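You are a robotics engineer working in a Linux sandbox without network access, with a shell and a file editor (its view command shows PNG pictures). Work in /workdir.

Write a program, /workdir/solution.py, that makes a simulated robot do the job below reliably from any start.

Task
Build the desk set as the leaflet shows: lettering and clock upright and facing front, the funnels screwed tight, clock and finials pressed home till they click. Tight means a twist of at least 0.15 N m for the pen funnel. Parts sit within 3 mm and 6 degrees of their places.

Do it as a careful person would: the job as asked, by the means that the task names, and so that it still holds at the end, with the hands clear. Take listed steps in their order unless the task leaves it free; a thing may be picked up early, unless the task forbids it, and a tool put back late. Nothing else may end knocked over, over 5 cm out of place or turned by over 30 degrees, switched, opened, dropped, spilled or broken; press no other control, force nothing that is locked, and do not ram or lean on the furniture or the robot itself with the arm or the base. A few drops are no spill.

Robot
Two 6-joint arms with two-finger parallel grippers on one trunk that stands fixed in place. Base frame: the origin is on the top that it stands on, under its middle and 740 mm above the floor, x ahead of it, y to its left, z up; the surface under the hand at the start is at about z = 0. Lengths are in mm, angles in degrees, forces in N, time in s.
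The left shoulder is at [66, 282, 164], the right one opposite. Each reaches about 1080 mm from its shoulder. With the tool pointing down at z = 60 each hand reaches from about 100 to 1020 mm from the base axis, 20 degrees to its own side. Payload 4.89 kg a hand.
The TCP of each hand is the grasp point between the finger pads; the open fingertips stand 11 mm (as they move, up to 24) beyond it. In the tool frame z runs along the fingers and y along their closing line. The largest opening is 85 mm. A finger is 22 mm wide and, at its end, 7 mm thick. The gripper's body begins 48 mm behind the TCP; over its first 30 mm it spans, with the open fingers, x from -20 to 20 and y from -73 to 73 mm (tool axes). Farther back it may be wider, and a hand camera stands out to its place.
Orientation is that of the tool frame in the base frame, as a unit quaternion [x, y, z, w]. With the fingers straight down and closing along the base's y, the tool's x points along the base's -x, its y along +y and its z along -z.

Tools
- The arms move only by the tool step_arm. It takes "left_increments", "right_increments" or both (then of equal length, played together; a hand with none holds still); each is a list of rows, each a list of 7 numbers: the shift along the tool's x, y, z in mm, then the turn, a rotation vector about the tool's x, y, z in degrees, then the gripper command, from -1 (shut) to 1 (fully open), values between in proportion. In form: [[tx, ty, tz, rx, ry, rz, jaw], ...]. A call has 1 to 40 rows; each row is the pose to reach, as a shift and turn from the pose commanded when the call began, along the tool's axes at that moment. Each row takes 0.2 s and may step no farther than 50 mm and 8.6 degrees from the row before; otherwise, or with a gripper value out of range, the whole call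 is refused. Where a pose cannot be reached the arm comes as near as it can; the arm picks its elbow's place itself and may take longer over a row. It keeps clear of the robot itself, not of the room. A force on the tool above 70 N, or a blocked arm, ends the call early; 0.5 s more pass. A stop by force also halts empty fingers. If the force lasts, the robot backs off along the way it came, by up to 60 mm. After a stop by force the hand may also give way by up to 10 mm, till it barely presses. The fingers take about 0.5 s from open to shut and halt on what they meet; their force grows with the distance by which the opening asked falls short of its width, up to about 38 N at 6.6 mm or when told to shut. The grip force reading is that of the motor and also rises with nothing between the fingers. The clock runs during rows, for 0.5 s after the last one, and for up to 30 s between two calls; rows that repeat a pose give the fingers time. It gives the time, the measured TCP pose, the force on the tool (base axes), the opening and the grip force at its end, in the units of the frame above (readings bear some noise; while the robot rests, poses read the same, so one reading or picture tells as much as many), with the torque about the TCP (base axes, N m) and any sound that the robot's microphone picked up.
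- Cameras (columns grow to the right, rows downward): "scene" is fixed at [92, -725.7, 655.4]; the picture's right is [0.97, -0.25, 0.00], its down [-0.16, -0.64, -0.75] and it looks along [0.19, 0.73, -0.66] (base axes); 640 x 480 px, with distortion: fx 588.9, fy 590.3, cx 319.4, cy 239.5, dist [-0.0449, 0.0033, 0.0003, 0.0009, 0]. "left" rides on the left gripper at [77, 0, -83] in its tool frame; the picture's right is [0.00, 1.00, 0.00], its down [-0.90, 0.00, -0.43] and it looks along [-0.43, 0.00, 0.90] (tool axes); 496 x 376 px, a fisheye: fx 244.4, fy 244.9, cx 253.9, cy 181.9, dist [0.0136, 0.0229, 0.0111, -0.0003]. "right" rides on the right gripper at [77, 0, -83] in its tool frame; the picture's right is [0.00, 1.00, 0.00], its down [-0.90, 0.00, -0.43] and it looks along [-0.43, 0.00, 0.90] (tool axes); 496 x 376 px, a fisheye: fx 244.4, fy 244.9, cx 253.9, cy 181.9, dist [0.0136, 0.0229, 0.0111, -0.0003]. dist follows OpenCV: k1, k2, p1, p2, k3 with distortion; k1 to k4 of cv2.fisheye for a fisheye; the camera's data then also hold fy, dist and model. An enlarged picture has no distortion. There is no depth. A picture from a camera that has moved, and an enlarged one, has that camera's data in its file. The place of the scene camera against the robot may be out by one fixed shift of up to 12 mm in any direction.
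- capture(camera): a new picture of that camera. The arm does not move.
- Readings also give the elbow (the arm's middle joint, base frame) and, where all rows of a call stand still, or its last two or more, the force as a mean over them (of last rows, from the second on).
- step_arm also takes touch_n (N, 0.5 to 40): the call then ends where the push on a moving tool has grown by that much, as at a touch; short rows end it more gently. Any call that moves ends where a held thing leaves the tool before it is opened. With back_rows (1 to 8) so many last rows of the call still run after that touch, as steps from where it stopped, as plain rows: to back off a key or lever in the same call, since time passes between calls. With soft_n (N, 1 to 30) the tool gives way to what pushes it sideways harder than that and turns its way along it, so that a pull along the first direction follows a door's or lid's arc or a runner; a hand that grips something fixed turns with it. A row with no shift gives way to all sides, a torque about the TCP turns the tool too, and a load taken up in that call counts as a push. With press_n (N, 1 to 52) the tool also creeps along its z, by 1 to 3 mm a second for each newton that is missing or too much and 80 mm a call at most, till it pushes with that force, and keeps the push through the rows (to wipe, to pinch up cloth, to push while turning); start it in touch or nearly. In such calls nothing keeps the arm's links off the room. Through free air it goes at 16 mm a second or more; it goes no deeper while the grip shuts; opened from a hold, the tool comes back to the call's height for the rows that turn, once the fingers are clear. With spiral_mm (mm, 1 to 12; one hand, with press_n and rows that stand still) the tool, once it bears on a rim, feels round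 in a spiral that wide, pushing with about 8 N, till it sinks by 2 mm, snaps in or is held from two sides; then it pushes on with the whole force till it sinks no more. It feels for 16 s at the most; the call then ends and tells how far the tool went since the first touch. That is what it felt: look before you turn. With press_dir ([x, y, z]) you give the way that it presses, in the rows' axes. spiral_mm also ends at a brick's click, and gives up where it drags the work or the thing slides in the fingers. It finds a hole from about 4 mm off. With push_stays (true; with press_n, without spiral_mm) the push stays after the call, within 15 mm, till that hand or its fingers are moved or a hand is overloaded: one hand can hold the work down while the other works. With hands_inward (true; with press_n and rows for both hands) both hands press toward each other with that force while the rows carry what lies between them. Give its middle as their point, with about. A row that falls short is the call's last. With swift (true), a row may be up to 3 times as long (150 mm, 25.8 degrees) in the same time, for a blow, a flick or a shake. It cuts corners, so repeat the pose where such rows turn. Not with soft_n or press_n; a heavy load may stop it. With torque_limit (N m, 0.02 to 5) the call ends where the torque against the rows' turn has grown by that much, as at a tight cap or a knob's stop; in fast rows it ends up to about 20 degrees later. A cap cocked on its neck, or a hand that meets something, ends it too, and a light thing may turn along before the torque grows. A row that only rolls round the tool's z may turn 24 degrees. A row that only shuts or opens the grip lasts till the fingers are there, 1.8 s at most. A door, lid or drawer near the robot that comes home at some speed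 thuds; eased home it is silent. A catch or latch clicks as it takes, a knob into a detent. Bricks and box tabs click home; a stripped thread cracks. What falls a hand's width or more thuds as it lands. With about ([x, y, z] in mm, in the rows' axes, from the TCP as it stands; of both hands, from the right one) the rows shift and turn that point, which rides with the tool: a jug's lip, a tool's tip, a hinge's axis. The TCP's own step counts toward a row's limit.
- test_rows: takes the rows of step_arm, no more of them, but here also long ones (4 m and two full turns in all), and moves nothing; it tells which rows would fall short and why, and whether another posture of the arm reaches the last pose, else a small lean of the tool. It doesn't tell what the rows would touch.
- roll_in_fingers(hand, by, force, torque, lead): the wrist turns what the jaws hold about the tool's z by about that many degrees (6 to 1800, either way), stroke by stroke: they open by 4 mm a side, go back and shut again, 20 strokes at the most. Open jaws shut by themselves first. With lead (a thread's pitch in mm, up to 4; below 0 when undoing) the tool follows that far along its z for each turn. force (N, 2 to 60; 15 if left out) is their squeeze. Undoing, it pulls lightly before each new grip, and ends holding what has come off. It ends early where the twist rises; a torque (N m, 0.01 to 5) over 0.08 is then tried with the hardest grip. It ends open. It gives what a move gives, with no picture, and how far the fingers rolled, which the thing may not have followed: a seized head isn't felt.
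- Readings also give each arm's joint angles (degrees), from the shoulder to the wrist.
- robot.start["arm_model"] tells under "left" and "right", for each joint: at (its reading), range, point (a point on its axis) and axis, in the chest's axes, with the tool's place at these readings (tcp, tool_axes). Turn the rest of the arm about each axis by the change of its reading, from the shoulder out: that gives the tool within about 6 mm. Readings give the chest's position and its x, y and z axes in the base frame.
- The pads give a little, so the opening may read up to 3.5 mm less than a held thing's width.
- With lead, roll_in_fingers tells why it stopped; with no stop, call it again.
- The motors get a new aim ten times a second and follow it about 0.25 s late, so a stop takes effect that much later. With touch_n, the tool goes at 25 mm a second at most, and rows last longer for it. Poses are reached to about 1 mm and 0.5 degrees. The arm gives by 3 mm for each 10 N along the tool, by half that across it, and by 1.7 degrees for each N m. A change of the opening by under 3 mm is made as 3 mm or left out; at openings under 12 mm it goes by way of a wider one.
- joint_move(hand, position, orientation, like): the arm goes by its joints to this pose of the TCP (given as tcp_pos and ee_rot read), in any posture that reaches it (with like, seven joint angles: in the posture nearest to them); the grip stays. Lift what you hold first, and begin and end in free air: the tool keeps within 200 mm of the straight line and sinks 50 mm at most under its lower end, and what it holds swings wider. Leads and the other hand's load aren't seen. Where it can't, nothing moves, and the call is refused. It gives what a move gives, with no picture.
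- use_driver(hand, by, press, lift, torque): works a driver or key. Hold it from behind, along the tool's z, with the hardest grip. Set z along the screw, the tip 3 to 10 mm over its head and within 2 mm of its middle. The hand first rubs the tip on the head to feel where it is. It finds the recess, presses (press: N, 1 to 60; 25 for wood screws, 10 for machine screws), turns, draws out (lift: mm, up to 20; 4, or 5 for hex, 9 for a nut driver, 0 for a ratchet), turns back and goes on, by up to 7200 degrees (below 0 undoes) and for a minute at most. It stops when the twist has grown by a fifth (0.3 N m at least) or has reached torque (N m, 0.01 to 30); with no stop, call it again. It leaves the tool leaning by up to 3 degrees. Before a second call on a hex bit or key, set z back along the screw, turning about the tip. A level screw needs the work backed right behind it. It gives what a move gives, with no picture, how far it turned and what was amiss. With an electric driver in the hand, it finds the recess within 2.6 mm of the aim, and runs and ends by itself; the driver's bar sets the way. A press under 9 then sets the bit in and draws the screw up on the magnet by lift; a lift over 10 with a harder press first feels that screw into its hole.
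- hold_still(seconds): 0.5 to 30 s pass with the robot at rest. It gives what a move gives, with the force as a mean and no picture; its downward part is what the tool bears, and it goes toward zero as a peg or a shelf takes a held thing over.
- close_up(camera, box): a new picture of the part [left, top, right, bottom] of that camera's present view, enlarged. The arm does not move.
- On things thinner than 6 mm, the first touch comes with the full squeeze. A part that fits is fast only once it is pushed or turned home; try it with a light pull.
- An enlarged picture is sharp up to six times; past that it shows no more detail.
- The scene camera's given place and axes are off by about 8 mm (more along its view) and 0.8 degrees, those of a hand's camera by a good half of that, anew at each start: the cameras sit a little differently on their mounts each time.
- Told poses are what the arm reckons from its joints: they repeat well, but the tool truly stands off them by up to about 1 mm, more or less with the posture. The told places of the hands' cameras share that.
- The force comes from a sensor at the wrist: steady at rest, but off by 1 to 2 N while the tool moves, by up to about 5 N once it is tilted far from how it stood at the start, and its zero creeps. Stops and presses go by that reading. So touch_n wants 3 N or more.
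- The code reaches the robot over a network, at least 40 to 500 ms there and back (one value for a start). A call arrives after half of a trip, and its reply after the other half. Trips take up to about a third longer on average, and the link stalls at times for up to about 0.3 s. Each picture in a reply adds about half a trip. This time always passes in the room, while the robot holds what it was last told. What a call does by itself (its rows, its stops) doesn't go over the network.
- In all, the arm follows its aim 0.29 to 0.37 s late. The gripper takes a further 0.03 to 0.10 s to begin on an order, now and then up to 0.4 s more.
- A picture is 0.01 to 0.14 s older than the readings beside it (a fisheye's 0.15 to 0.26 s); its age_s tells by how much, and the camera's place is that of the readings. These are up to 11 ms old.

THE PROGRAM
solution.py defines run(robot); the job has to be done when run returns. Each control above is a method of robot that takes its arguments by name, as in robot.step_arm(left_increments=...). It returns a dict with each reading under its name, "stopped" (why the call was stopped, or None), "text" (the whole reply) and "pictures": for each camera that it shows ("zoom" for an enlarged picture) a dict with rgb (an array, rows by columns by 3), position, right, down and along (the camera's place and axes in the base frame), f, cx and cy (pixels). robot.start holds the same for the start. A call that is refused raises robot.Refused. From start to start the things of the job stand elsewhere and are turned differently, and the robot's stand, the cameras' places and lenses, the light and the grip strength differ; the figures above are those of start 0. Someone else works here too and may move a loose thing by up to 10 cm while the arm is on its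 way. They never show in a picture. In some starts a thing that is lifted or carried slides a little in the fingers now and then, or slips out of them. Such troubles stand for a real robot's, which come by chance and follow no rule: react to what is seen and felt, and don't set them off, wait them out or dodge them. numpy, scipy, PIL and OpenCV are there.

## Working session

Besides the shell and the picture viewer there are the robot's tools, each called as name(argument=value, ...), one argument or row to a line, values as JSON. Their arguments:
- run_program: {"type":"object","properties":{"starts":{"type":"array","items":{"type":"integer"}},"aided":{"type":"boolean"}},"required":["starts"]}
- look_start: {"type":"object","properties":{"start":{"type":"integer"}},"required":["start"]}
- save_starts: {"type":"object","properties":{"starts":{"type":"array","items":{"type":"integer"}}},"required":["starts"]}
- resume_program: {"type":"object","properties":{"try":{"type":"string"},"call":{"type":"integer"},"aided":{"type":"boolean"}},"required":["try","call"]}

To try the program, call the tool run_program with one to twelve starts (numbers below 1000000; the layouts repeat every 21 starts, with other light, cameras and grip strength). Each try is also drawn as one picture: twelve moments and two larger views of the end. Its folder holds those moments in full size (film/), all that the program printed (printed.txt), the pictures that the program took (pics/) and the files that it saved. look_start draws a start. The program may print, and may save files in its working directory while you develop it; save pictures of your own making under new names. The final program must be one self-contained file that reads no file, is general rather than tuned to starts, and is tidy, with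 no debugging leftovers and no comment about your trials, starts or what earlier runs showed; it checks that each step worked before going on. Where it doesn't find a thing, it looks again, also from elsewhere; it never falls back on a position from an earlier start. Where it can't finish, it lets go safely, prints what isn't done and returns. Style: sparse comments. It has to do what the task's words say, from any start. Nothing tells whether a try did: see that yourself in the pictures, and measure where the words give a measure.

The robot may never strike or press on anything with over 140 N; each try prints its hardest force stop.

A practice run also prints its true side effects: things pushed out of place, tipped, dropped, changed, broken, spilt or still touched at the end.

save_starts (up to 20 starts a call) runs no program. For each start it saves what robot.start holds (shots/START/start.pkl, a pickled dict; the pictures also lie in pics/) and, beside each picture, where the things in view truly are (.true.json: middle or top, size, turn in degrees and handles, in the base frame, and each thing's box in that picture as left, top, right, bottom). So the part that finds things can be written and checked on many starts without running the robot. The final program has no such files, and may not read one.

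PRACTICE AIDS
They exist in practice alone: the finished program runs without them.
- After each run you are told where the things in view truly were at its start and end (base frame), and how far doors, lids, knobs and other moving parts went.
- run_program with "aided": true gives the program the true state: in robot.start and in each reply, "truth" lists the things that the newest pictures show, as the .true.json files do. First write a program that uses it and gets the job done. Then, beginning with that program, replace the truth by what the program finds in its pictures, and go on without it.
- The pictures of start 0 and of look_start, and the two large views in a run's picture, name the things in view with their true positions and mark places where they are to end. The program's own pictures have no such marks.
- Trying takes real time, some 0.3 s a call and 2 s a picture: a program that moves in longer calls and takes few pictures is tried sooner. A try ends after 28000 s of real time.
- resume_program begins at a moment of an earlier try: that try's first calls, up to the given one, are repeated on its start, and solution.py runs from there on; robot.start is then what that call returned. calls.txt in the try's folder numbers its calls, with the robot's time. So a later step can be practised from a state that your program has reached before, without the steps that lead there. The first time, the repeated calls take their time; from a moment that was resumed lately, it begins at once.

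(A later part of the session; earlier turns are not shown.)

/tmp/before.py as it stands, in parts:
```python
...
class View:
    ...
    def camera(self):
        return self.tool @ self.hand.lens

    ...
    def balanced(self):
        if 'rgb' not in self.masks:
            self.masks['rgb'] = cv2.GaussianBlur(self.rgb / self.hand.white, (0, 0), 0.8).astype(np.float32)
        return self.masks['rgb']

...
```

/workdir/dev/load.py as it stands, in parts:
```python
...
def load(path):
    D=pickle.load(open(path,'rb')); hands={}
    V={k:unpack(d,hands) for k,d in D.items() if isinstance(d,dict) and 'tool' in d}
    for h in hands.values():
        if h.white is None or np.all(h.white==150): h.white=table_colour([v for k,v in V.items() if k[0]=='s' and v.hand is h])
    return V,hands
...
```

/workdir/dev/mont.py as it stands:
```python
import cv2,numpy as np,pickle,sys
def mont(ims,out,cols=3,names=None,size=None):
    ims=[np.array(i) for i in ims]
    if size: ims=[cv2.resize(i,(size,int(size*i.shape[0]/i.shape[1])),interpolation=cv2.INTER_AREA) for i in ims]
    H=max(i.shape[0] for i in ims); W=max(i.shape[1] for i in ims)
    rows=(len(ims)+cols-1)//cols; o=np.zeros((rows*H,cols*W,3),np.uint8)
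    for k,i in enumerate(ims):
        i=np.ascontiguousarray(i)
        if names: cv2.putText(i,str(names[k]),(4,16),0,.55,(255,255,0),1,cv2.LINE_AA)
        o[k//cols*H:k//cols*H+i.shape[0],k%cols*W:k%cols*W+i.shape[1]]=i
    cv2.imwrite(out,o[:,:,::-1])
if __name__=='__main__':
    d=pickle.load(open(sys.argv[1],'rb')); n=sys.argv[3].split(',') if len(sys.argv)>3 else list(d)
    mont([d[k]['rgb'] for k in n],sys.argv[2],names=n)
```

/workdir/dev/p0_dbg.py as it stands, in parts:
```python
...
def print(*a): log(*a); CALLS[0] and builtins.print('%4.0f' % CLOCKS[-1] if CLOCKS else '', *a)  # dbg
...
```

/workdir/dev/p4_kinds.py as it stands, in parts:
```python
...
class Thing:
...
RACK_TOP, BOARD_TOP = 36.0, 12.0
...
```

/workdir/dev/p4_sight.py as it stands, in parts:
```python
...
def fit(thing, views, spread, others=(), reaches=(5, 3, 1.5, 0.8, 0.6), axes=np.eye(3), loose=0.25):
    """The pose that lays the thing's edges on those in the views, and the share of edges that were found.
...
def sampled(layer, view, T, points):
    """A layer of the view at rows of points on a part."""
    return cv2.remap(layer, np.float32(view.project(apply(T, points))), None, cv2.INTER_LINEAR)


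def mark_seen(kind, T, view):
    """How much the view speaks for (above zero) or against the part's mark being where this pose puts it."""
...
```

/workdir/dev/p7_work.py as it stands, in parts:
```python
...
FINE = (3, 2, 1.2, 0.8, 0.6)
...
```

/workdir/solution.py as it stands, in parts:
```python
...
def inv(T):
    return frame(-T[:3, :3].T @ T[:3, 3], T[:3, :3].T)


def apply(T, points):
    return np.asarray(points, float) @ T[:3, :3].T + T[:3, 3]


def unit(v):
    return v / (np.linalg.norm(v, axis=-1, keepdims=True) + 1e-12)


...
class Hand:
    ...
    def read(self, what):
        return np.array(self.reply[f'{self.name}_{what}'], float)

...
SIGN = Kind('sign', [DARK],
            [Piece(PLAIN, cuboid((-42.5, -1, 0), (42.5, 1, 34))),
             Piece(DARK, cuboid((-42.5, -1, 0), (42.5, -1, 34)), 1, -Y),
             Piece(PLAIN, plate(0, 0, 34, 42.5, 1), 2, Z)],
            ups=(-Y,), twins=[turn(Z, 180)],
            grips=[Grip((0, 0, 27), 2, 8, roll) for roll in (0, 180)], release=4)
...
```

```bash
cd /workdir; cat dev/p3_view.py dev/p0_dbg.py dev/p8_dbg.py; cat dev/x_mess.py dev/x_m1.py dev/resume.sh; ./py dev/show.py 052_start79 | tr '\n' ' ' | cut -c1-3000
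```

```text
# ---------------------------------------------------------------- pictures

PLAIN, GOLD, WOOD, RED, GREEN, DARK, PALE, SLATE = range(8)


def ramp(value, low, high):
    return np.clip((value - low) / (high - low), 0, 1)


def table_colour(views):
    """The colour of the bare table, which fills most of these views."""
    pixels = np.vstack([v.rgb[::6, ::6].reshape(-1, 3) for v in views]).astype(float) + 1
    light = pixels.sum(1)
    pixels = pixels[light > np.percentile(light, 45)]
    return np.median(pixels / pixels[:, 1:2], axis=0) * np.median(pixels[:, 1])


class View:
    """An enlarged, undistorted picture with the pose of the tool that took it."""

    def __init__(self, picture, hand):
        self.rgb, self.f = picture['rgb'], picture['f']
        self.centre = np.array([picture['cx'], picture['cy']])
        axes = Rotation.from_matrix(np.c_[picture['right'], picture['down'], picture['along']]).as_matrix()
        told = frame(picture['position'], axes)
        hand.mounts.append(untwist(inv(hand.T @ LENS) @ told))
        self.tool = told @ inv(LENS @ twist(np.mean(hand.mounts[:18], axis=0)))
        self.hand, self.width = hand, hand.width
        self.masks = {}

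    @property
    def camera(self):
        return self.tool @ self.hand.lens

    def project(self, points, camera=None):
        c = apply(inv(self.camera if camera is None else camera), points)
        return self.centre + self.f * c[..., :2] / np.maximum(c[..., 2:], 1.0)

    def rays(self, uv):
        d = (np.asarray(uv, float) - self.centre) / self.f
        return unit(np.concatenate([d, np.ones(d.shape[:-1] + (1,))], -1) @ self.camera[:3, :3].T)

    def on_level(self, uv, z):
        d, o = self.rays(uv), self.camera[:3, 3]
        return o + d * (z - o[2]) / np.minimum(d[..., 2:], -1e-3)

    def scale(self, point):
        """Pixels to the millimetre at this point."""
        return self.f / max(apply(inv(self.camera), point)[2], 20)

    def shows(self, point, margin=0):
        uv = self.project(point)
        return np.all((uv > margin) & (uv < np.array(self.rgb.shape[1::-1]) - margin))

    @property
    def balanced(self):
        if 'rgb' not in self.masks:
            self.masks['rgb'] = cv2.GaussianBlur(self.rgb / self.hand.white, (0, 0), 0.8).astype(np.float32)
        return self.masks['rgb']

    def mask(self, colour):
        """How much each pixel looks like this colour, from 0 to 255."""
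        if colour not in self.masks:
            r, g, b = np.moveaxis(self.balanced + 0.05, 2, 0)
            warm, yellow, light = np.log(r / g), np.log(g / b), np.maximum(r, g) - 0.05
            gold = ramp(yellow - 1.3 * np.maximum(np.abs(warm - 0.07) - 0.07, 0), 0.07, 0.22)
            soft = {GOLD: gold,
                    WOOD: ramp(warm, 0.06, 0.17) * ramp(yellow, 0.01, 0.08) * (1 - gold),
                    RED: ramp(warm - yellow, 0.3, 0.65),
                    GREEN: ramp(-warm, 0.08, 0.24) * ramp(yellow, -0.02, 0.06),
                    DARK: ramp(-np.log(light + 0.02), 0.95, 1.35) * ramp(np.abs(warm), 0.3, 0.15),
                    PALE: ramp(np.minimum(g, b), 0.55, 0.95) * ramp(yellow, 0.3, 0.15),
                    SLATE: ramp(-yellow, 0.025, 0.065) * ramp(light, 0.95, 0.75) * ramp(np.abs(warm), 0.2, 0.12)}
            self.masks.update({k: np.uint8(255 * m) for k, m in soft.items()})
        return self.masks[colour]

    @property
    def fingers(self):
        if 'fingers' not in self.masks:
            self.masks['fingers'] = cover = np.zeros(self.rgb.shape[:2], np.uint8)
            spheres = carried(self.tool, finger_beads(self.width))
            for uv, bead in zip(self.project(spheres[:, :3]), spheres):
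                cv2.circle(cover, np.int32(uv).tolist(), int((bead[3] + 1.2) * self.scale(bead[:3])), 1, -1)
        return self.masks['fingers']


def snap(hand, points=None, box=None):
    """Takes a close-up that holds all the points, or the given box of the hand camera's picture."""
    optics = hand.optics
    rows, columns = optics['rgb'].shape[:2]
    if box is None:
        c = apply(inv(hand.T @ hand.lens), points)
        angle = np.arctan2(np.hypot(c[:, 0], c[:, 1]), c[:, 2])
        angle = angle * (1 + sum(k * angle ** (2 * i + 2) for i, k in enumerate(optics['dist'])))
        uv = [optics['cx'], optics['cy']] + optics['f'] * angle[:, None] * unit(c[:, :2])
        half = min(max(np.ptp(uv, axis=0).max() / 2, 36), rows / 2 - 1)
        middle = np.clip((uv.min(0) + uv.max(0)) / 2, half, [columns - 1 - half, rows - 1 - half])
        box = np.r_[middle - half, middle + half]
    picture = hand.robot.close_up(camera=hand.name, box=[int(v) for v in box])['pictures']['zoom']
    return View(picture, hand)
import pickle, time, base64, types  # dbg
import numpy as np  # dbg
np.set_printoptions(precision=2, suppress=True, linewidth=200)  # dbg
SAVED, CLOCKS, CALLS, RESUME, TRUTH = {}, [], [0], None, {}  # dbg
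STEPS, STOP, SKIP = [], None, ()  # dbg
def exit(): raise SystemExit  # dbg
import builtins, io  # dbg
LOG = io.StringIO()  # dbg
def log(*a): builtins.print('%4.0f' % CLOCKS[-1] if CLOCKS else '', *a, file=LOG if CALLS[0] else None)  # dbg
def print(*a): log(*a); CALLS[0] and builtins.print('%4.0f' % CLOCKS[-1] if CLOCKS else '', *a)  # dbg
def keep(v, name, things=()):  # dbg
    import cv2  # dbg
    SAVED['%03d %s' % (sum('tool' in d for d in SAVED.values()), name)] = dict(png=cv2.imencode('.png', v.rgb)[1], f=v.f, centre=v.centre, tool=v.tool, width=v.width, name=v.hand.name, lens=v.hand.lens, white=v.hand.white,  # dbg
        things=[(t.kind.name, t.pose_in(v).copy(), t.sunk, t.holder is v.hand) for t in things])  # dbg
class Counted:  # dbg
    def __init__(self, robot):  # dbg
        self.robot, self.Refused, self.start = robot, robot.Refused, dict(robot.start)  # dbg
        if RESUME:  # dbg
            self.start.update(RESUME['start']); CALLS[0] = RESUME['call']  # dbg
    def __getattr__(self, name):  # dbg
        def call(**kw):  # dbg
            r = getattr(self.robot, name)(**kw); CALLS[0] += 1  # dbg
            if r.get('truth'): TRUTH['last'] = r['truth']  # dbg
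            return r  # dbg
        return call  # dbg
def mark(cell, steps, name, **more):  # dbg
    ts = cell.things  # dbg
    at = lambda t: next((k for k, u in enumerate(ts) if u is t), None)  # dbg
    s = cell.robot.start  # dbg
    SAVED['ckpt %d %s' % (CALLS[0], name)] = dict(call=CALLS[0], more=more, fixed=list(cell.fixed), base=at(cell.base),  # dbg
        start=dict(arm_model=s['arm_model'], pictures={n: {**s['pictures'][n], 'rgb': s['pictures'][n]['rgb'] * 0} for n in ('left', 'right')}),  # dbg
        things=[(t.kind.name, t.T.copy(), t.sunk, at(t.seat), t.settled) for t in ts], steps=[(at(p.thing), 0) for p in steps],  # dbg
        hands=[(h.lens, h.white, list(h.mounts), h.asked, h.held and (at(h.held.thing), h.held.pose, h.held.width, h.held.point)) for h in cell.hands])  # dbg
    log('ckpt', CALLS[0], name)  # dbg
def restore(cell, steps):  # dbg
    R = RESUME  # dbg
    kinds = {k.name: k for k in globals().values() if isinstance(k, Kind)}  # dbg
    ts = cell.things = [Thing(kinds[n], T, sunk) for n, T, sunk, _, _ in R['things']]  # dbg
    get = lambda k: None if k is None else ts[k]  # dbg
    for t, (*_, seat, settled) in zip(ts, R['things']): t.seat, t.settled, t.oriented, t.fitted = get(seat), settled, seat == R['base'], seat == R['base']  # dbg
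    if len(R['steps']) < len(steps): steps.pop(1); steps[0].kind = CASED_CLOCK  # dbg
    for p, (k, done) in zip(steps, R['steps']): p.thing = get(k)  # dbg
    cell.base, cell.fixed = get(R['base']), R['fixed']  # dbg
    for h in cell.hands: h.calibrated = True  # dbg
    for h, (h.lens, h.white, h.mounts, h.asked, held) in zip(cell.hands, R['hands']):  # dbg
        if held: h.held = Load(ts[held[0]], *(tuple(held[1:]) + (ts[held[0]].kind.grips[0].point,))[:3]); ts[held[0]].holder = h; ts[held[0]].oriented = True  # dbg
    return R['more']  # dbg
def truths(*words):  # dbg
    for t in TRUTH.get('last', ()):  # dbg
        if any(w in t['name'] for w in words): log('    true', t['name'], t['centre'], 'yaw', t['yaw'], 'tilt', t['tilt'])  # dbg
def balk(hand, reply):  # dbg
    other = Hand(hand.robot, 'left' if hand.name == 'right' else 'right'); other.reply = reply  # dbg
    a, b = arm_beads(hand, hand.q, hand.width), arm_beads(other, other.q, other.width)  # dbg
    d = np.linalg.norm(a[:, None, :3] - b[:, :3], axis=2) - a[:, 3:] - b[:, 3]  # dbg
    log('    balk', hand.name, hand.q.round(1).tolist(), other.q.round(1).tolist(), hand.width, other.width, 'gap %.1f' % d.min(), np.unravel_index(d.argmin(), d.shape), 'trunk %.1f' % block_gap(TRUNK, a[6:]))  # dbg
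_run = run  # dbg
def run(robot):  # dbg
    try: _run(robot)  # dbg
    except SystemExit: pass  # dbg
    finally: pickle.dump(SAVED, open('x.pkl', 'wb')); open('log.txt', 'w').write(LOG.getvalue())  # dbg

MESS, _make_room = [], make_room
def topple(cell, kind, angle, height, which=0, where=None):
    """Takes a part and lets it fall, turned by angle from upright (or from its first rest), from this height."""
    thing = cell.loose(kind)[which]
    hand = cell.hands[int(thing.middle[1] < 0)]
    views = examine(cell, hand, thing, DOWN)
    best = None
    spots = [where] if where is not None else free_spots(cell, thing)[:4]
    for height, h in itertools.product((height, height + 15, height + 35, height + 60), (hand, cell.other(hand))):
        space = cell.space(h, [thing])
        options = takes(space, thing, kind.grips + kind.turning)
        for cost, grip, spare in sorted(options, key=lambda t: t[0] + (angle > 80) * -3 * angle_between(-t[1].tool[:3, 2], Z))[:40]:
            side = unit(grip.tool[:3, 2] * [-1, -1, 0]) if np.hypot(*grip.tool[:2, 2]) > .1 else grip.tool[:3, 0]
            c, s, _ = heading(angle)
            rest = max((moved(kind.resting(c * Z + k * s * side), height * Z) for k in (1, -1)), key=lambda R: -(R @ grip.tool)[2, 2])
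            for spot in spots:
                poses = np.array([upright(spot, yaw) @ rest @ grip.tool for yaw in range(0, 360, 20)])
                costs = effort(space, poses, grip.width, 16, 30 * Z) + cost + 40 * (1 + poses[:, 2, 2])
                if costs.min() < np.inf and (best is None or costs.min() < best[0]):
                    best = costs.min(), h, grip, spare, poses[costs.argmin()]
        if best: break
    if not best: return print('cannot topple', kind.name)
    _, h, grip, spare, pose = best
    if h is not hand: views = examine(cell, h, thing, thing.T @ grip.tool)
    take(cell, Move(h, grip, spare), thing, views)
    cell.travel(h, pose)
    let_go(h, min(grip.width + 30, OPEN), 10)
    h.move(moved(h.T, 60 * Z))
    thing.T = upright(thing.middle * [1, 1, 0]) @ kind.rests[0]
    cell.tried.clear()
    print('toppled', kind.name, height, thing.middle.round())
def make_room(cell):
    if MESS:
        while MESS:
            try: topple(cell, *MESS.pop(0))
            except Trouble as t: print('mess:', t); dropped(cell)
        return True
    return _make_room(cell)
MESS += [(CLOCK, 125, 8), (ROSETTE, 118, 10), (ROSETTE, 125, 10, 1)]
TROUBLES = 5
SKIP = ('pillar', 'sign', 'finial', 'funnel', 'pen')
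#!/bin/bash
# resume.sh RUN CALL [experiment file]: builds solution.py with that checkpoint's state
cd /workdir; dev/build.sh $3 $4
python3 - "$1" "$2" <<'PY'
import sys,pickle,glob,base64,zlib
D=pickle.load(open(glob.glob(f'/workdir/runs/{sys.argv[1]}*')[0]+'/x.pkl','rb'))
k=[k for k in D if k.startswith(f'ckpt {sys.argv[2]} ')][-1]
open('/workdir/solution.py','a').write(f"\nimport zlib  # dbg\nRESUME = pickle.loads(zlib.decompress(base64.b64decode({base64.b64encode(zlib.compress(pickle.dumps(D[k])))!r})))  # dbg\n")
print(k)
PY
 ['000 survey', '001 survey', '002 survey', '003 survey', '004 survey', '005 survey', '006 survey', '007 survey', '008 survey', '009 survey', '010 survey', '011 survey', '012 survey', '013 survey', '014 survey', '015 survey', '016 survey', '017 survey', '018 survey', '019 survey', '020 survey', '021 survey', '022 survey', '023 survey', '024 survey', '025 survey', '026 survey', '027 survey', '028 survey', '029 survey', '030 survey', '031 survey', '032 survey', '033 survey', '034 survey', '035 survey', '036 clock case', '037 clock case', '038 survey', '039 survey', '040 survey', '041 survey', '042 survey', '043 survey', '044 survey', '045 survey', '046 survey', '047 survey', '048 survey', '049 survey', '050 survey', '051 survey', '052 survey', '053 survey', '054 survey', '055 survey', '056 clock case', '057 clock case', '058 clock case pre', '059 clock case lay', '060 clock case', '061 clock case', '062 clock case pre', '063 clock case lay', '064 clock case', '065 clock case', '066 clock case pre', '067 clock case seat', '068 clock case near', '069 clock case done', '070 clock', '071 clock', '072 clock pre', '073 clock lay', '074 clock', '075 clock', '076 clock pre', '077 clock seat', '078 clock near', '079 clock done', '080 cased clock done', '081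 pillar', '082 pillar', '083 pillar pre', '084 pillar seat', '085 pillar near', '086 pillar done', '087 pillar', '088 pillar', '089 pillar pre', '090 pillar seat', '091 pillar near', '092 pillar done', '093 sign', '094 sign', '095 sign pre', '096 survey', '097 survey', '098 survey', '099 survey', '100 survey', '101 survey', '102 survey', '103 survey', '104 survey', '105 survey', '106 survey', '107 survey', '108 survey', '109 survey', '110 survey', '111 survey', '112 survey', '113 survey', '114 cased clock done', '115 pillar done', '116 pillar done', '117 sign', '118 sign', '119 survey', '120 survey', '121 survey', '122 survey', '123 survey', '124 survey', '125 survey', '126 survey', '127 survey', '128 survey', '129 survey', '130 survey', '131 survey', '132 survey', '133 survey', '134 survey', '135 survey', '136 survey', '137 cased clock done', '138 pillar done', '139 pillar done', '140 sign', '141 sign', '142 sign pre', '143 sign', '144 sign', '145 sign', '146 sign', '147 sign', '148 sign pre', '149 sign', '150 sign', '151 sign pre', '152 sign', '153 sign', '154 sign'] 
```

```bash
cd /workdir; ./py dev/show.py 052_start79 96-107 raw; grep -n "thud" runs/04[3-9]_*/log.txt runs/05*/log.txt | grep "reply heard" | cut -c1-90
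```

```text
runs/046_start21/log.txt:196: 672     reply heard thud
runs/049_start40/log.txt:246: 909     reply heard thud
runs/049_start40/log.txt:247: 912     reply heard thud, thud
runs/049_start48/log.txt:165: 750     reply heard thud
runs/050_start50/log.txt:73: 385     reply heard thud
runs/052_start75/log.txt:280:1208     reply heard thud
runs/052_start79/log.txt:128: 725     reply heard thud
```

View /tmp/o.png

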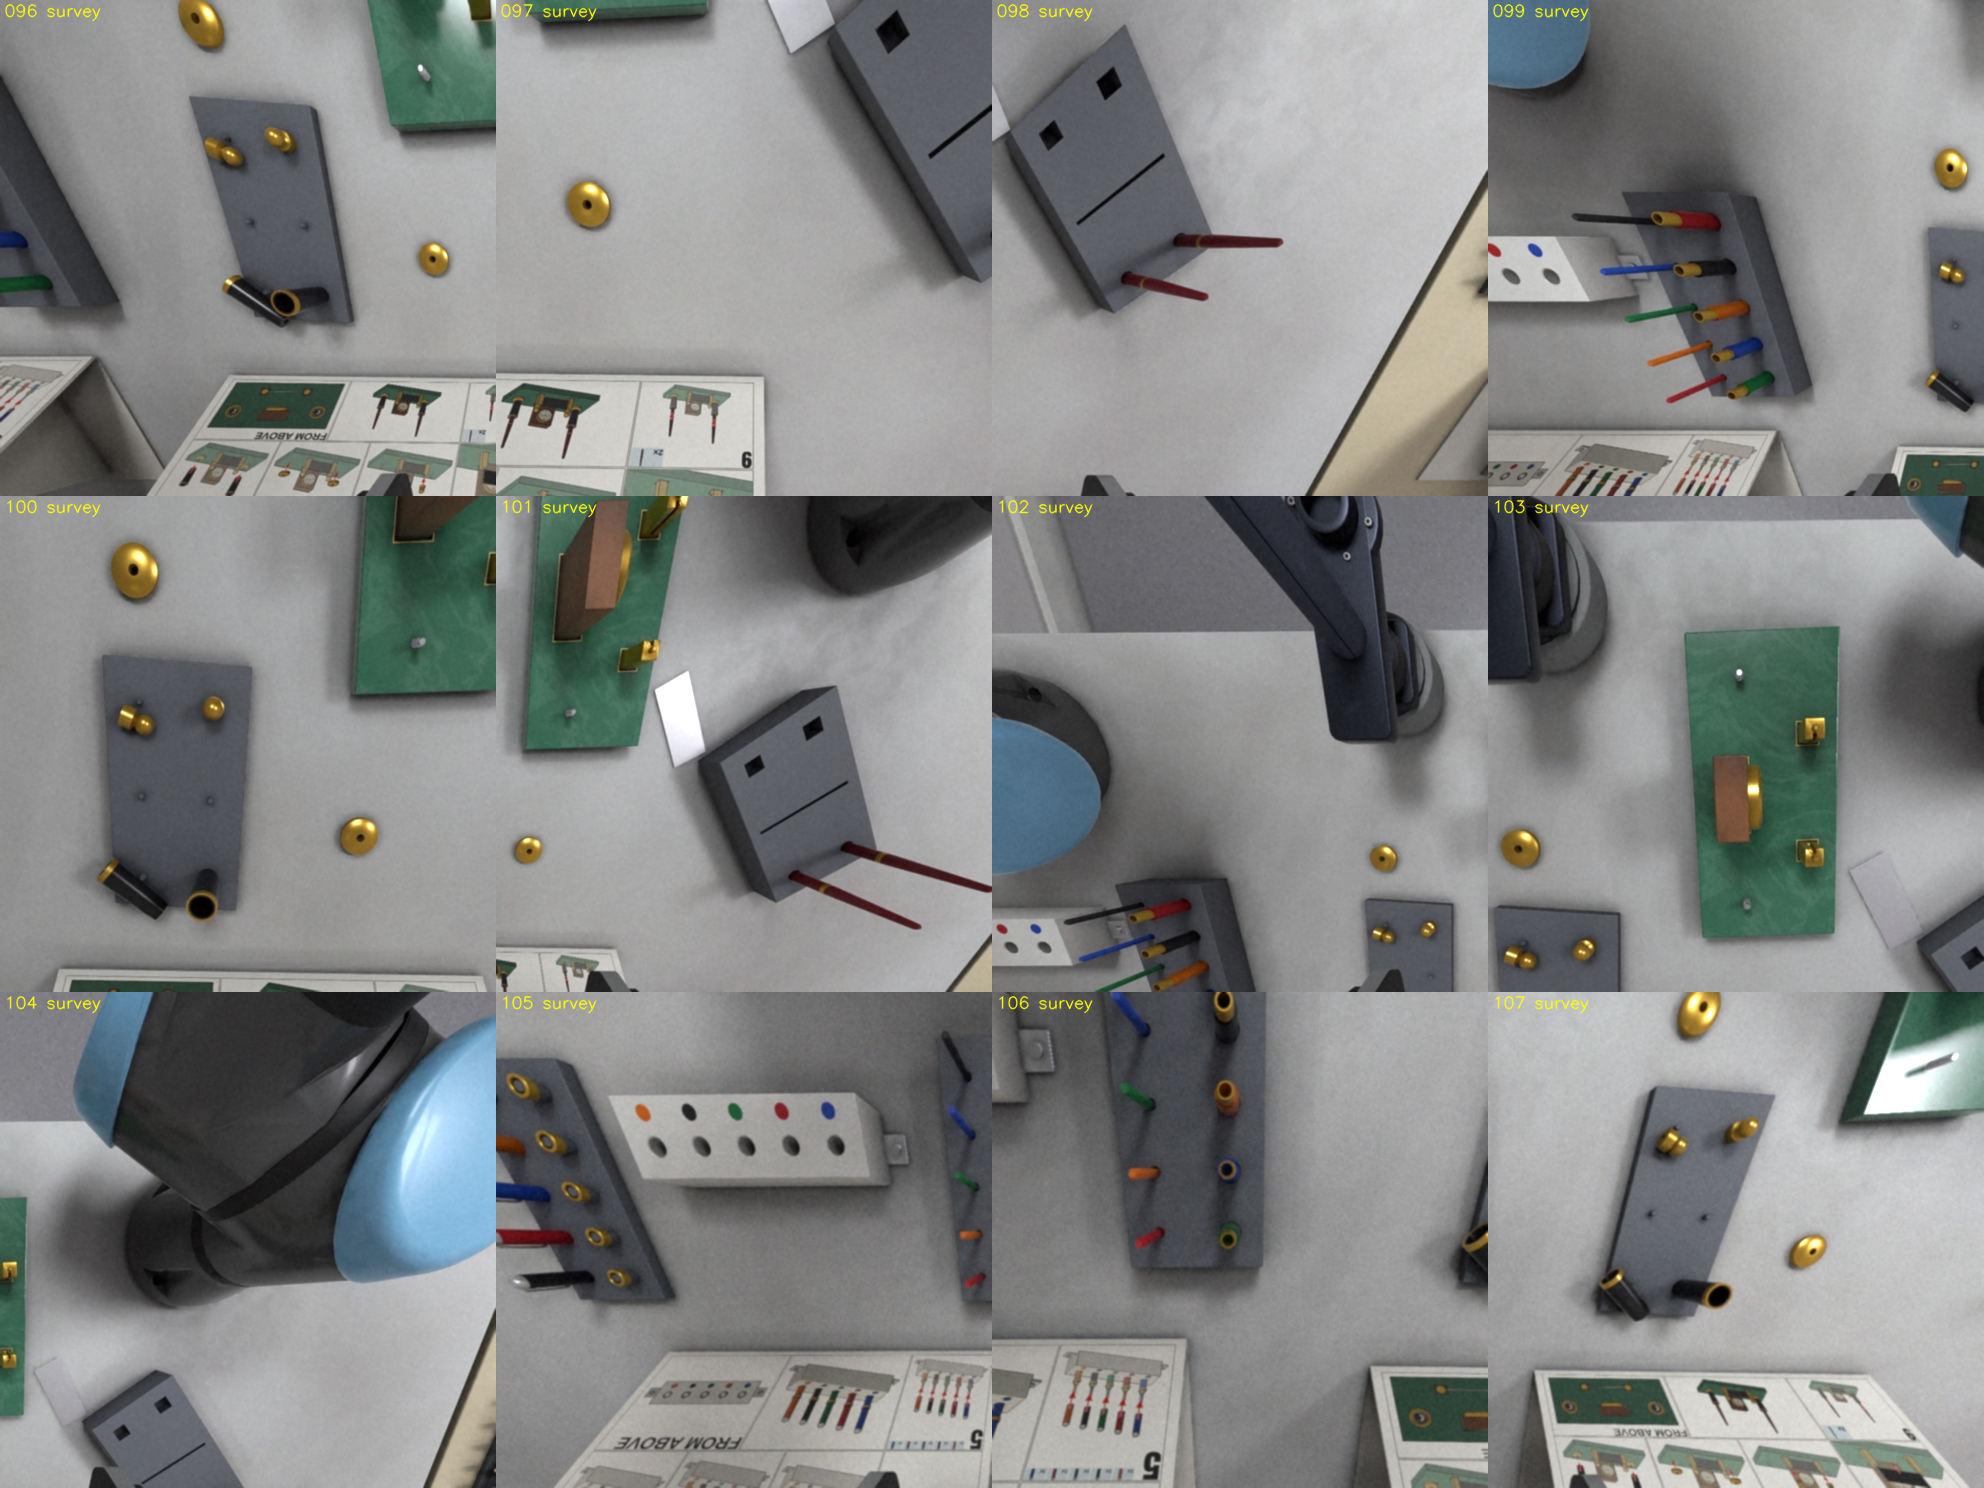

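```bash
cd /workdir; cat dev/show.py dev/ck.py dev/load.py | head -90; cat > dev/tletters.py <<'E'
from builtins import print
import sys, glob, pickle, numpy as np, cv2
exec(open('/workdir/solution.py').read())
from builtins import print
tiles = []
for run in sorted(glob.glob('/workdir/runs/052_*'))[:12]:
    D = pickle.load(open(run + '/x.pkl', 'rb'))
    for k, d in D.items():
        if k.endswith(' sign') and 'png' in d:
            T = d['things'][0][1]
            cam = d['tool'] @ d['lens']
            for twin in SIGN.twins:
                P = T @ twin
                if -unit(apply(inv(P), cam[:3, 3]) - SIGN.middle)[1] > 0.25:
                    g = np.stack(np.meshgrid(np.arange(-45, 45, .25), [-1], np.arange(37, -3, -.25), indexing='ij'), -1)[:, 0].transpose(1, 0, 2)
                    c = apply(inv(cam), apply(P, g)); uv = d['centre'] + d['f'] * c[..., :2] / c[..., 2:]
                    tiles.append(cv2.remap(cv2.imdecode(d['png'], 1), np.float32(uv), None, cv2.INTER_LINEAR))
tiles = tiles[:12]
while len(tiles) % 4: tiles.append(tiles[0] * 0)
cv2.imwrite('/tmp/o.png', np.vstack([np.hstack(tiles[i:i + 4]) for i in range(0, len(tiles), 4)])[..., ::-1])
E
./py dev/tletters.py
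```

```text
from load import *
KINDS={k.name:k for k in vars(S).values() if isinstance(k,Kind)}
def things_of(v):
    out=[]
    for n,T,sunk,held in v.extra['things']:
        t=Thing(KINDS[n],T,sunk); t.isheld=held; t.oriented=True; out.append(t)
    return out
def pic(v,lines=True):
    im=np.ascontiguousarray(np.uint8(np.clip(v.balanced*170,0,255)))
    if lines:
        ts=[t for t in things_of(v) if t.kind not in (RACK,BOARD,NEXT_DOOR,LEAFLET) and v.shows(t.middle,-100)]
        for t in ts:
            for piece,P,at,n,_ in outline(v,v.camera,t.T,t,(np.zeros(im.shape[:2],np.uint8),)*2):
                for a in at[::2]: cv2.circle(im,np.int32(a*8).tolist(),5,(0,255,255),-1,cv2.LINE_AA,3)
    return im
if __name__=='__main__':
    V,H=load(sys.argv[1] if sys.argv[1].endswith('pkl') else glob.glob(f'/workdir/runs/{sys.argv[1]}*')[0]+'/x.pkl')
    if len(sys.argv)<3: print(list(V)); sys.exit()
    ks=list(V); sel=[]
    for a in sys.argv[2].split(','):
        if '-' in a: x,y=a.split('-'); sel+=ks[int(x):int(y)+1]
        else: sel.append(ks[int(a)])
    lines=not(len(sys.argv)>3 and sys.argv[3]=='raw')
    mont([pic(V[k],lines) for k in sel],'/tmp/o.png',cols=min(len(sel),3 if len(sel)<10 else 4),names=sel)
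from why import *
import pickle,glob
def cell_at(run,call):
    d=pickle.load(open(sorted(glob.glob(f'/workdir/runs/{run}*'),key=len)[0]+'/x.pkl','rb'))
    k=[k for k in d if k.startswith(f'ckpt {call} ')][0]
    S.RESUME=d[k]
    from fake import Fake
    c=Cell(Fake(0,S)); steps=places(); S.restore(c,steps); S.RESUME=None
    return c,steps
import sys,pickle,types,glob,time,json; sys.path[:0]=['/workdir','/workdir/dev']
import numpy as np
import solution as S
from solution import *
from mont import mont
np.set_printoptions(precision=2,suppress=True,linewidth=200)
def unpack(d,hands):
    if 'png' in d: d['rgb']=cv2.imdecode(d.pop('png'),1)
    v=View.__new__(View); v.__dict__.update({k:d[k] for k in('rgb','f','centre','tool','width')}); v.masks={}; v.extra=d
    if d['name'] not in hands: hands[d['name']]=types.SimpleNamespace(name=d['name'],white=d.get('white'))
    hands[d['name']].lens=d['lens'].copy()
    v.hand=hands[d['name']]; return v
def load(path):
    D=pickle.load(open(path,'rb')); hands={}
    V={k:unpack(d,hands) for k,d in D.items() if isinstance(d,dict) and 'tool' in d}
    for h in hands.values():
        if h.white is None or np.all(h.white==150): h.white=table_colour([v for k,v in V.items() if k[0]=='s' and v.hand is h])
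    return V,hands
PAL=np.array([[200,200,200],[255,200,0],[150,80,30],[255,0,0],[0,160,0],[0,0,0],[255,255,255],[80,80,255]],np.uint8)
def labels(v):
    m=np.array([np.full(v.rgb.shape[:2],127)]+[v.mask(c) for c in range(1,8)]); return PAL[m.argmax(0)]
RUNS={3:'012_start3',13:'012_start13',8:'013_start8',5:'013_start5',12:'013_start12',7:'013_start7',17:'014_start17',16:'014_start16'}
def truth(s):
    th={}
    for c in ['scene','left','right']:
        for t in json.load(open(f'/workdir/shots/{s%21}/pics/000_{c}.true.json'))['things']: th[(t['name'],tuple(t['centre']))]=t
    return list(th.values())
def overlay(v,things,im=None,edges=False,others=()):
    im=np.ascontiguousarray(np.uint8(np.clip(v.balanced*170,0,255))) if im is None else im
    for t in things:
        for piece,P,at,n,_ in outline(v,v.camera,t.pose_in(v),t,backdrop(v,t,others)):
            for a in at: cv2.circle(im,np.int32(a*8).tolist(),7,(0,255,255),-1,cv2.LINE_AA,3)
    return im
```

View /tmp/o.png

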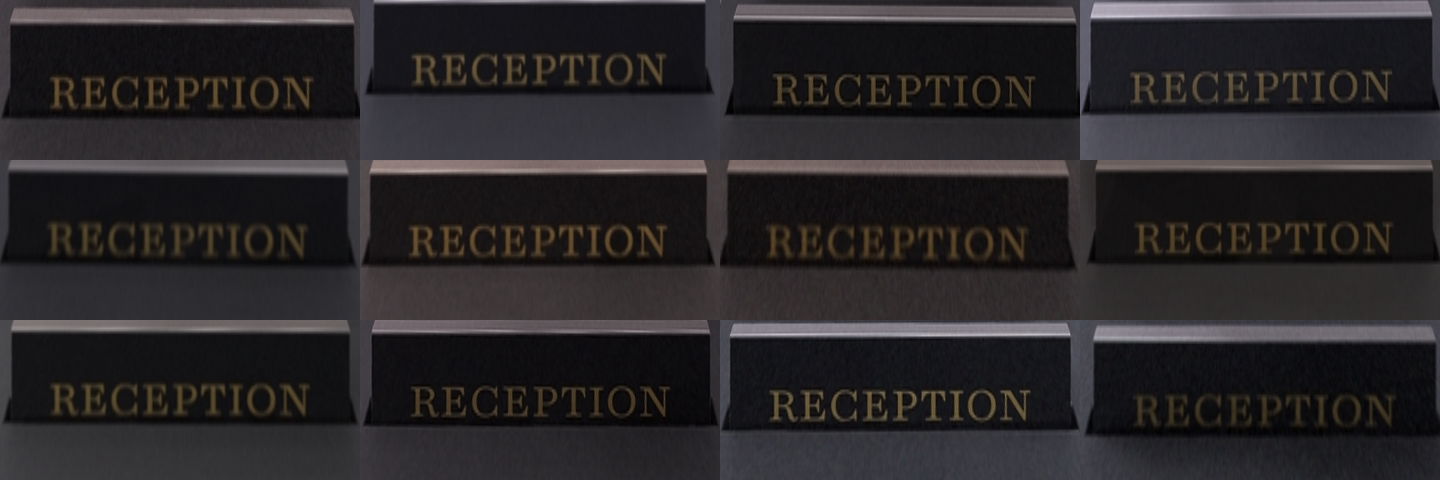

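```bash
cd /workdir; cat > dev/tletters.py <<'E'
from load import *
from builtins import print
rows = []
for run in sorted(glob.glob('/workdir/runs/05[02]_*') + glob.glob('/workdir/runs/049_*')):
    V, H = load(run + '/x.pkl')
    for k, v in V.items():
        if k.endswith(' sign') and '79' not in run:
            T = fit(Thing(SIGN, v.extra['things'][0][1], RACK_TOP), [v], (1, 1, 0.1, 0.1, 0.1, 1), (), FINE)[0]
            for twin in SIGN.twins:
                P = T @ twin
                if -unit(apply(inv(P), v.camera[:3, 3]) - SIGN.middle)[1] > 0.25 and mark_seen(SIGN, P, v) > 0.5:
                    ink = v.balanced[..., 0] - v.balanced[..., 2]
                    im = sampled(ink, v, P, [[(x, -1, z) for x in np.linspace(-34, 34, 200)] for z in np.arange(12.5, 26, 0.25)])
                    im = np.maximum(im - np.median(im[-8:]), 0)
                    prof = im.mean(1); zs = np.arange(12.5, 26, 0.25)
                    on = zs[prof > 0.4 * prof.max()]
                    mid = (on.min() + on.max()) / 2
                    out = []
                    for half in (1, 2, 5):
                        band = im[np.abs(zs - mid) <= half].mean(0)
                        out.append(band[:110].sum() / band[90:].sum())
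                        out.append(band[:100].sum() / band[100:].sum())
                    rows.append([on.min(), on.max(), *out])
rows = np.array(rows); print(len(rows)); print(rows.mean(0)); print(rows.min(0)); print(rows.max(0)); print(cv2.__version__)
E
./py dev/tletters.py
```

```text
35
[12.79 21.3   1.09  1.03  1.07  1.04  1.09  1.06]
[12.5  21.    1.02  0.96  1.01  0.97  1.02  0.99]
[15.25 23.5   1.15  1.09  1.13  1.09  1.14  1.12]
4.12.0
```

```bash
cd /workdir; cat > dev/tletters.py <<'E'
from load import *
from builtins import print
def lettering(font, th, half):
    canvas = cv2.putText(np.zeros((120, 900), np.uint8), 'RECEPTION', (10, 100), font, 3, 255, th)
    x, y, w, h = cv2.boundingRect(canvas)
    return np.float32(cv2.resize(canvas[y:y + h, x:x + w], (int(half * 8), 34), interpolation=cv2.INTER_AREA))
Ts = [lettering(f, th, 32.3) for f in (cv2.FONT_HERSHEY_COMPLEX, cv2.FONT_HERSHEY_TRIPLEX, cv2.FONT_HERSHEY_DUPLEX) for th in (4, 7)]
rows = []; ims = []
for run in sorted(glob.glob('/workdir/runs/05[02]_*')):
    V, H = load(run + '/x.pkl')
    for k, v in V.items():
        if k.endswith(' sign') and '79' not in run:
            T = fit(Thing(SIGN, v.extra['things'][0][1], RACK_TOP), [v], (1, 1, 0.1, 0.1, 0.1, 1), (), FINE)[0]
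            for twin in SIGN.twins:
                P = T @ twin
                if -unit(apply(inv(P), v.camera[:3, 3]) - SIGN.middle)[1] > 0.25 and mark_seen(SIGN, P, v) > 0.5:
                    ink = v.balanced[..., 0] - v.balanced[..., 2]
                    im = sampled(ink, v, P, [[(x, -1, z) for x in np.arange(-36, 36, .25)] for z in np.arange(24, 10, -0.25)])
                    ims.append(im)
                    rows.append([cv2.matchTemplate(np.ascontiguousarray(i), t, cv2.TM_CCOEFF_NORMED).max() for t in Ts for i in (im, im[::-1, ::-1])])
rows = np.array(rows); print(len(rows)); print(rows.mean(0)); print(rows.min(0)); print(rows.max(0)); print((rows[:, ::2] - rows[:, 1::2]).min(0))
cv2.imwrite('/tmp/o.png', cv2.resize(np.vstack([np.pad(t, ((4, 4), (15, 288 - 15 - t.shape[1]))) for t in Ts] + [255 * i / i.max() for i in ims[:2]]), None, fx=2, fy=2))
E
./py dev/tletters.py
```

```text
23
[0.49 0.09 0.55 0.1  0.57 0.12 0.61 0.12 0.43 0.06 0.57 0.09]
[0.46 0.07 0.49 0.09 0.53 0.09 0.55 0.11 0.29 0.02 0.46 0.03]
[0.5  0.11 0.59 0.13 0.59 0.14 0.64 0.15 0.5  0.08 0.62 0.12]
[0.35 0.39 0.4  0.43 0.27 0.43][ WARN:0@56.535] global loadsave.cpp:1063 imwrite_ Unsupported depth image for selected encoder is fallbacked to CV_8U.
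```

View /tmp/o.png

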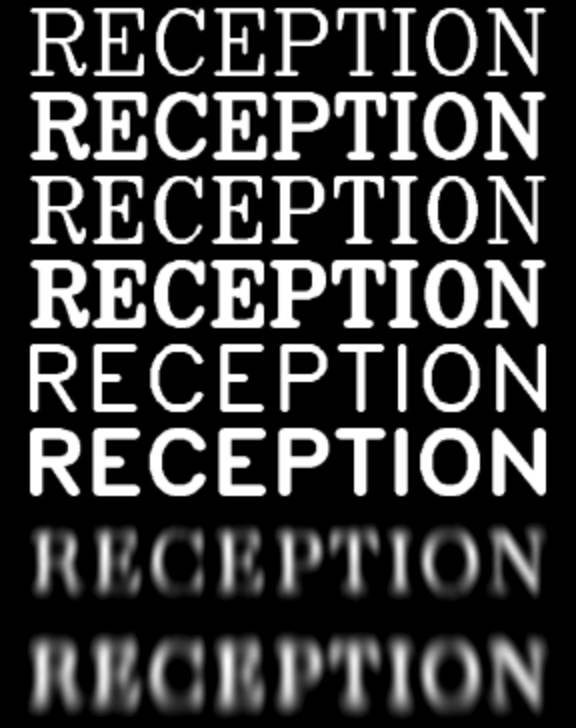

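```bash
cd /workdir; mkdir -p bak; cp -r dev bak/dev_052
cat dev/ed.py; cat dev/p1_core.py | sed -n 1,96p; cat dev/why.py | head -30
```

```text
def sub(path, a, b, n=1):
    path='/workdir/dev/'+path if not path.startswith('/') else path
    s=open(path).read(); assert a in s, (path,a); open(path,'w').write(s.replace(a,b) if n==0 else s.replace(a,b,n))
import re
def replace_def(path, name, text, indent=''):
    path='/workdir/dev/'+path; s=open(path).read()
    m=re.search(r'^%sdef %s\(.*?(?=^%sdef |^%s@|^def |^class |^# ---|\Z)' % (indent,name,indent,indent), s, re.S|re.M); assert m, name
    tail=m[0][len(m[0].rstrip('\n')):]
    open(path,'w').write(s[:m.start()]+text.strip('\n')+tail+s[m.end():])
"""Builds the desk set in the leaflet's order with two arms, guided by the hand cameras."""
import itertools
import re
from collections import Counter
from copy import copy

import cv2
import numpy as np
from scipy.ndimage import gaussian_filter1d, minimum_filter1d
from scipy.optimize import least_squares
from scipy.spatial.transform import Rotation

X, Y, Z = np.eye(3)


class Trouble(Exception):
    """A step did not work; the caller may try it again."""


class Lost(Trouble):
    """A thing is not where it was seen."""


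# ---------------------------------------------------------------- frames

def frame(p=(0, 0, 0), R=np.eye(3)):
    T = np.eye(4)
    T[:3, :3], T[:3, 3] = R, p
    return T


def shift(x=0.0, y=0.0, z=0.0):
    return frame((x, y, z))


def turn(axis, degrees):
    return frame(R=cv2.Rodrigues(np.asarray(axis, float) * np.radians(degrees))[0])


def inv(T):
    return frame(-T[:3, :3].T @ T[:3, 3], T[:3, :3].T)


def apply(T, points):
    return np.asarray(points, float) @ T[:3, :3].T + T[:3, 3]


def unit(v):
    return v / (np.linalg.norm(v, axis=-1, keepdims=True) + 1e-12)


def rotvec(R):
    return np.degrees(Rotation.from_matrix(R[:3, :3]).as_rotvec())


def twist(v):
    """The frame with shift v[:3] and rotation vector v[3:] (degrees)."""
    return frame(v[:3], turn(v[3:], 1)[:3, :3])


def untwist(T):
    return np.r_[T[:3, 3], rotvec(T)]


def moved(T, v):
    return frame(T[:3, 3] + v, T[:3, :3])


def yaw_of(T):
    return np.degrees(np.arctan2(T[1, 0], T[0, 0]))


def angle_between(a, b):
    return np.degrees(np.arccos(np.clip(unit(a) @ unit(b), -1, 1)))


def wrap(degrees, period=360):
    return (degrees + period / 2) % period - period / 2


def heading(degrees):
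    return np.array([np.cos(np.radians(degrees)), np.sin(np.radians(degrees)), 0])


def upright(p, yaw=0.0):
    return frame(p) @ turn(Z, yaw)


DOWN = turn(Y, 180)


def line(A, B, step=45.0, degrees=7.5):
    """Poses from A (left out) to B, no farther apart than the given steps."""
    v = untwist(inv(A) @ B)
    n = int(np.ceil(max(np.linalg.norm(v[:3]) / step, np.linalg.norm(v[3:]) / degrees, 1)))
    return [A @ twist(v * k / n) for k in range(1, n + 1)]
from tplan2 import *
def why(c,h,T,w,skip):
    q=h.arm.joints(T)
    if np.isnan(q[0]):
        keep=S.JOINT_RANGE.copy(); S.JOINT_RANGE[:]=[[-999,999]]*6; q=h.arm.joints(T); S.JOINT_RANGE[:]=keep
        return 'range '+' '.join(f'q{i+1}={q[i]:.0f}' for i in range(6) if not keep[i,0]<=q[i]<=keep[i,1])
    L=h.arm.links(q); G={'fing':(carried(T,finger_beads(w)),.4),'palm':(carried(T,PALM),6),'link':(L[15:],6)}
    o=[(block_gap(b,s)-m,g+'/'+n) for n,b in [('table',[TABLE])]+[(t.kind.name[:6],t.blocks()) for t in c.things if t not in skip] for g,(s,m) in G.items()]
    grip=np.vstack([G['palm'][0],G['fing'][0][G['fing'][0][:,3]>5]])
    o+=[(block_gap(TRUNK,grip)-TRUNK_GAP,'grip/trunk'),(block_gap(TRUNK,L[6:])-TRUNK_GAP,'link/trunk'),(gap_between(np.vstack([grip,L[WRIST]]),L[UPPER])-BODY_GAP,'/upper'),(gap_between(grip,L[FORE])-BODY_GAP,'/fore')]
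    o+=[(max(gap_between(np.vstack([grip,L[6:]]),x) for x in c.space(h).others)-ARM_GAP,'/otherarm')]
    return ' '.join(f'{n}{g:.1f}' for g,n in sorted(o)[:2] if g<0) or 'ok'
def whytake(c,t,grips,spare=9):
    print('==',t.kind.name,t.middle.round(1),'axis',t.T[:3,2].round(2))
    for g in grips:
        T=t.T@g.tool
        if T[2,2]<-.3: print('  tilt %.0f cam%s'%(angle_between(-T[:3,2],Z),'up' if T[2,0]>0 else 'dn'),*['| '+why(c,h,T,g.width+spare,[t]) for h in c.hands])
```

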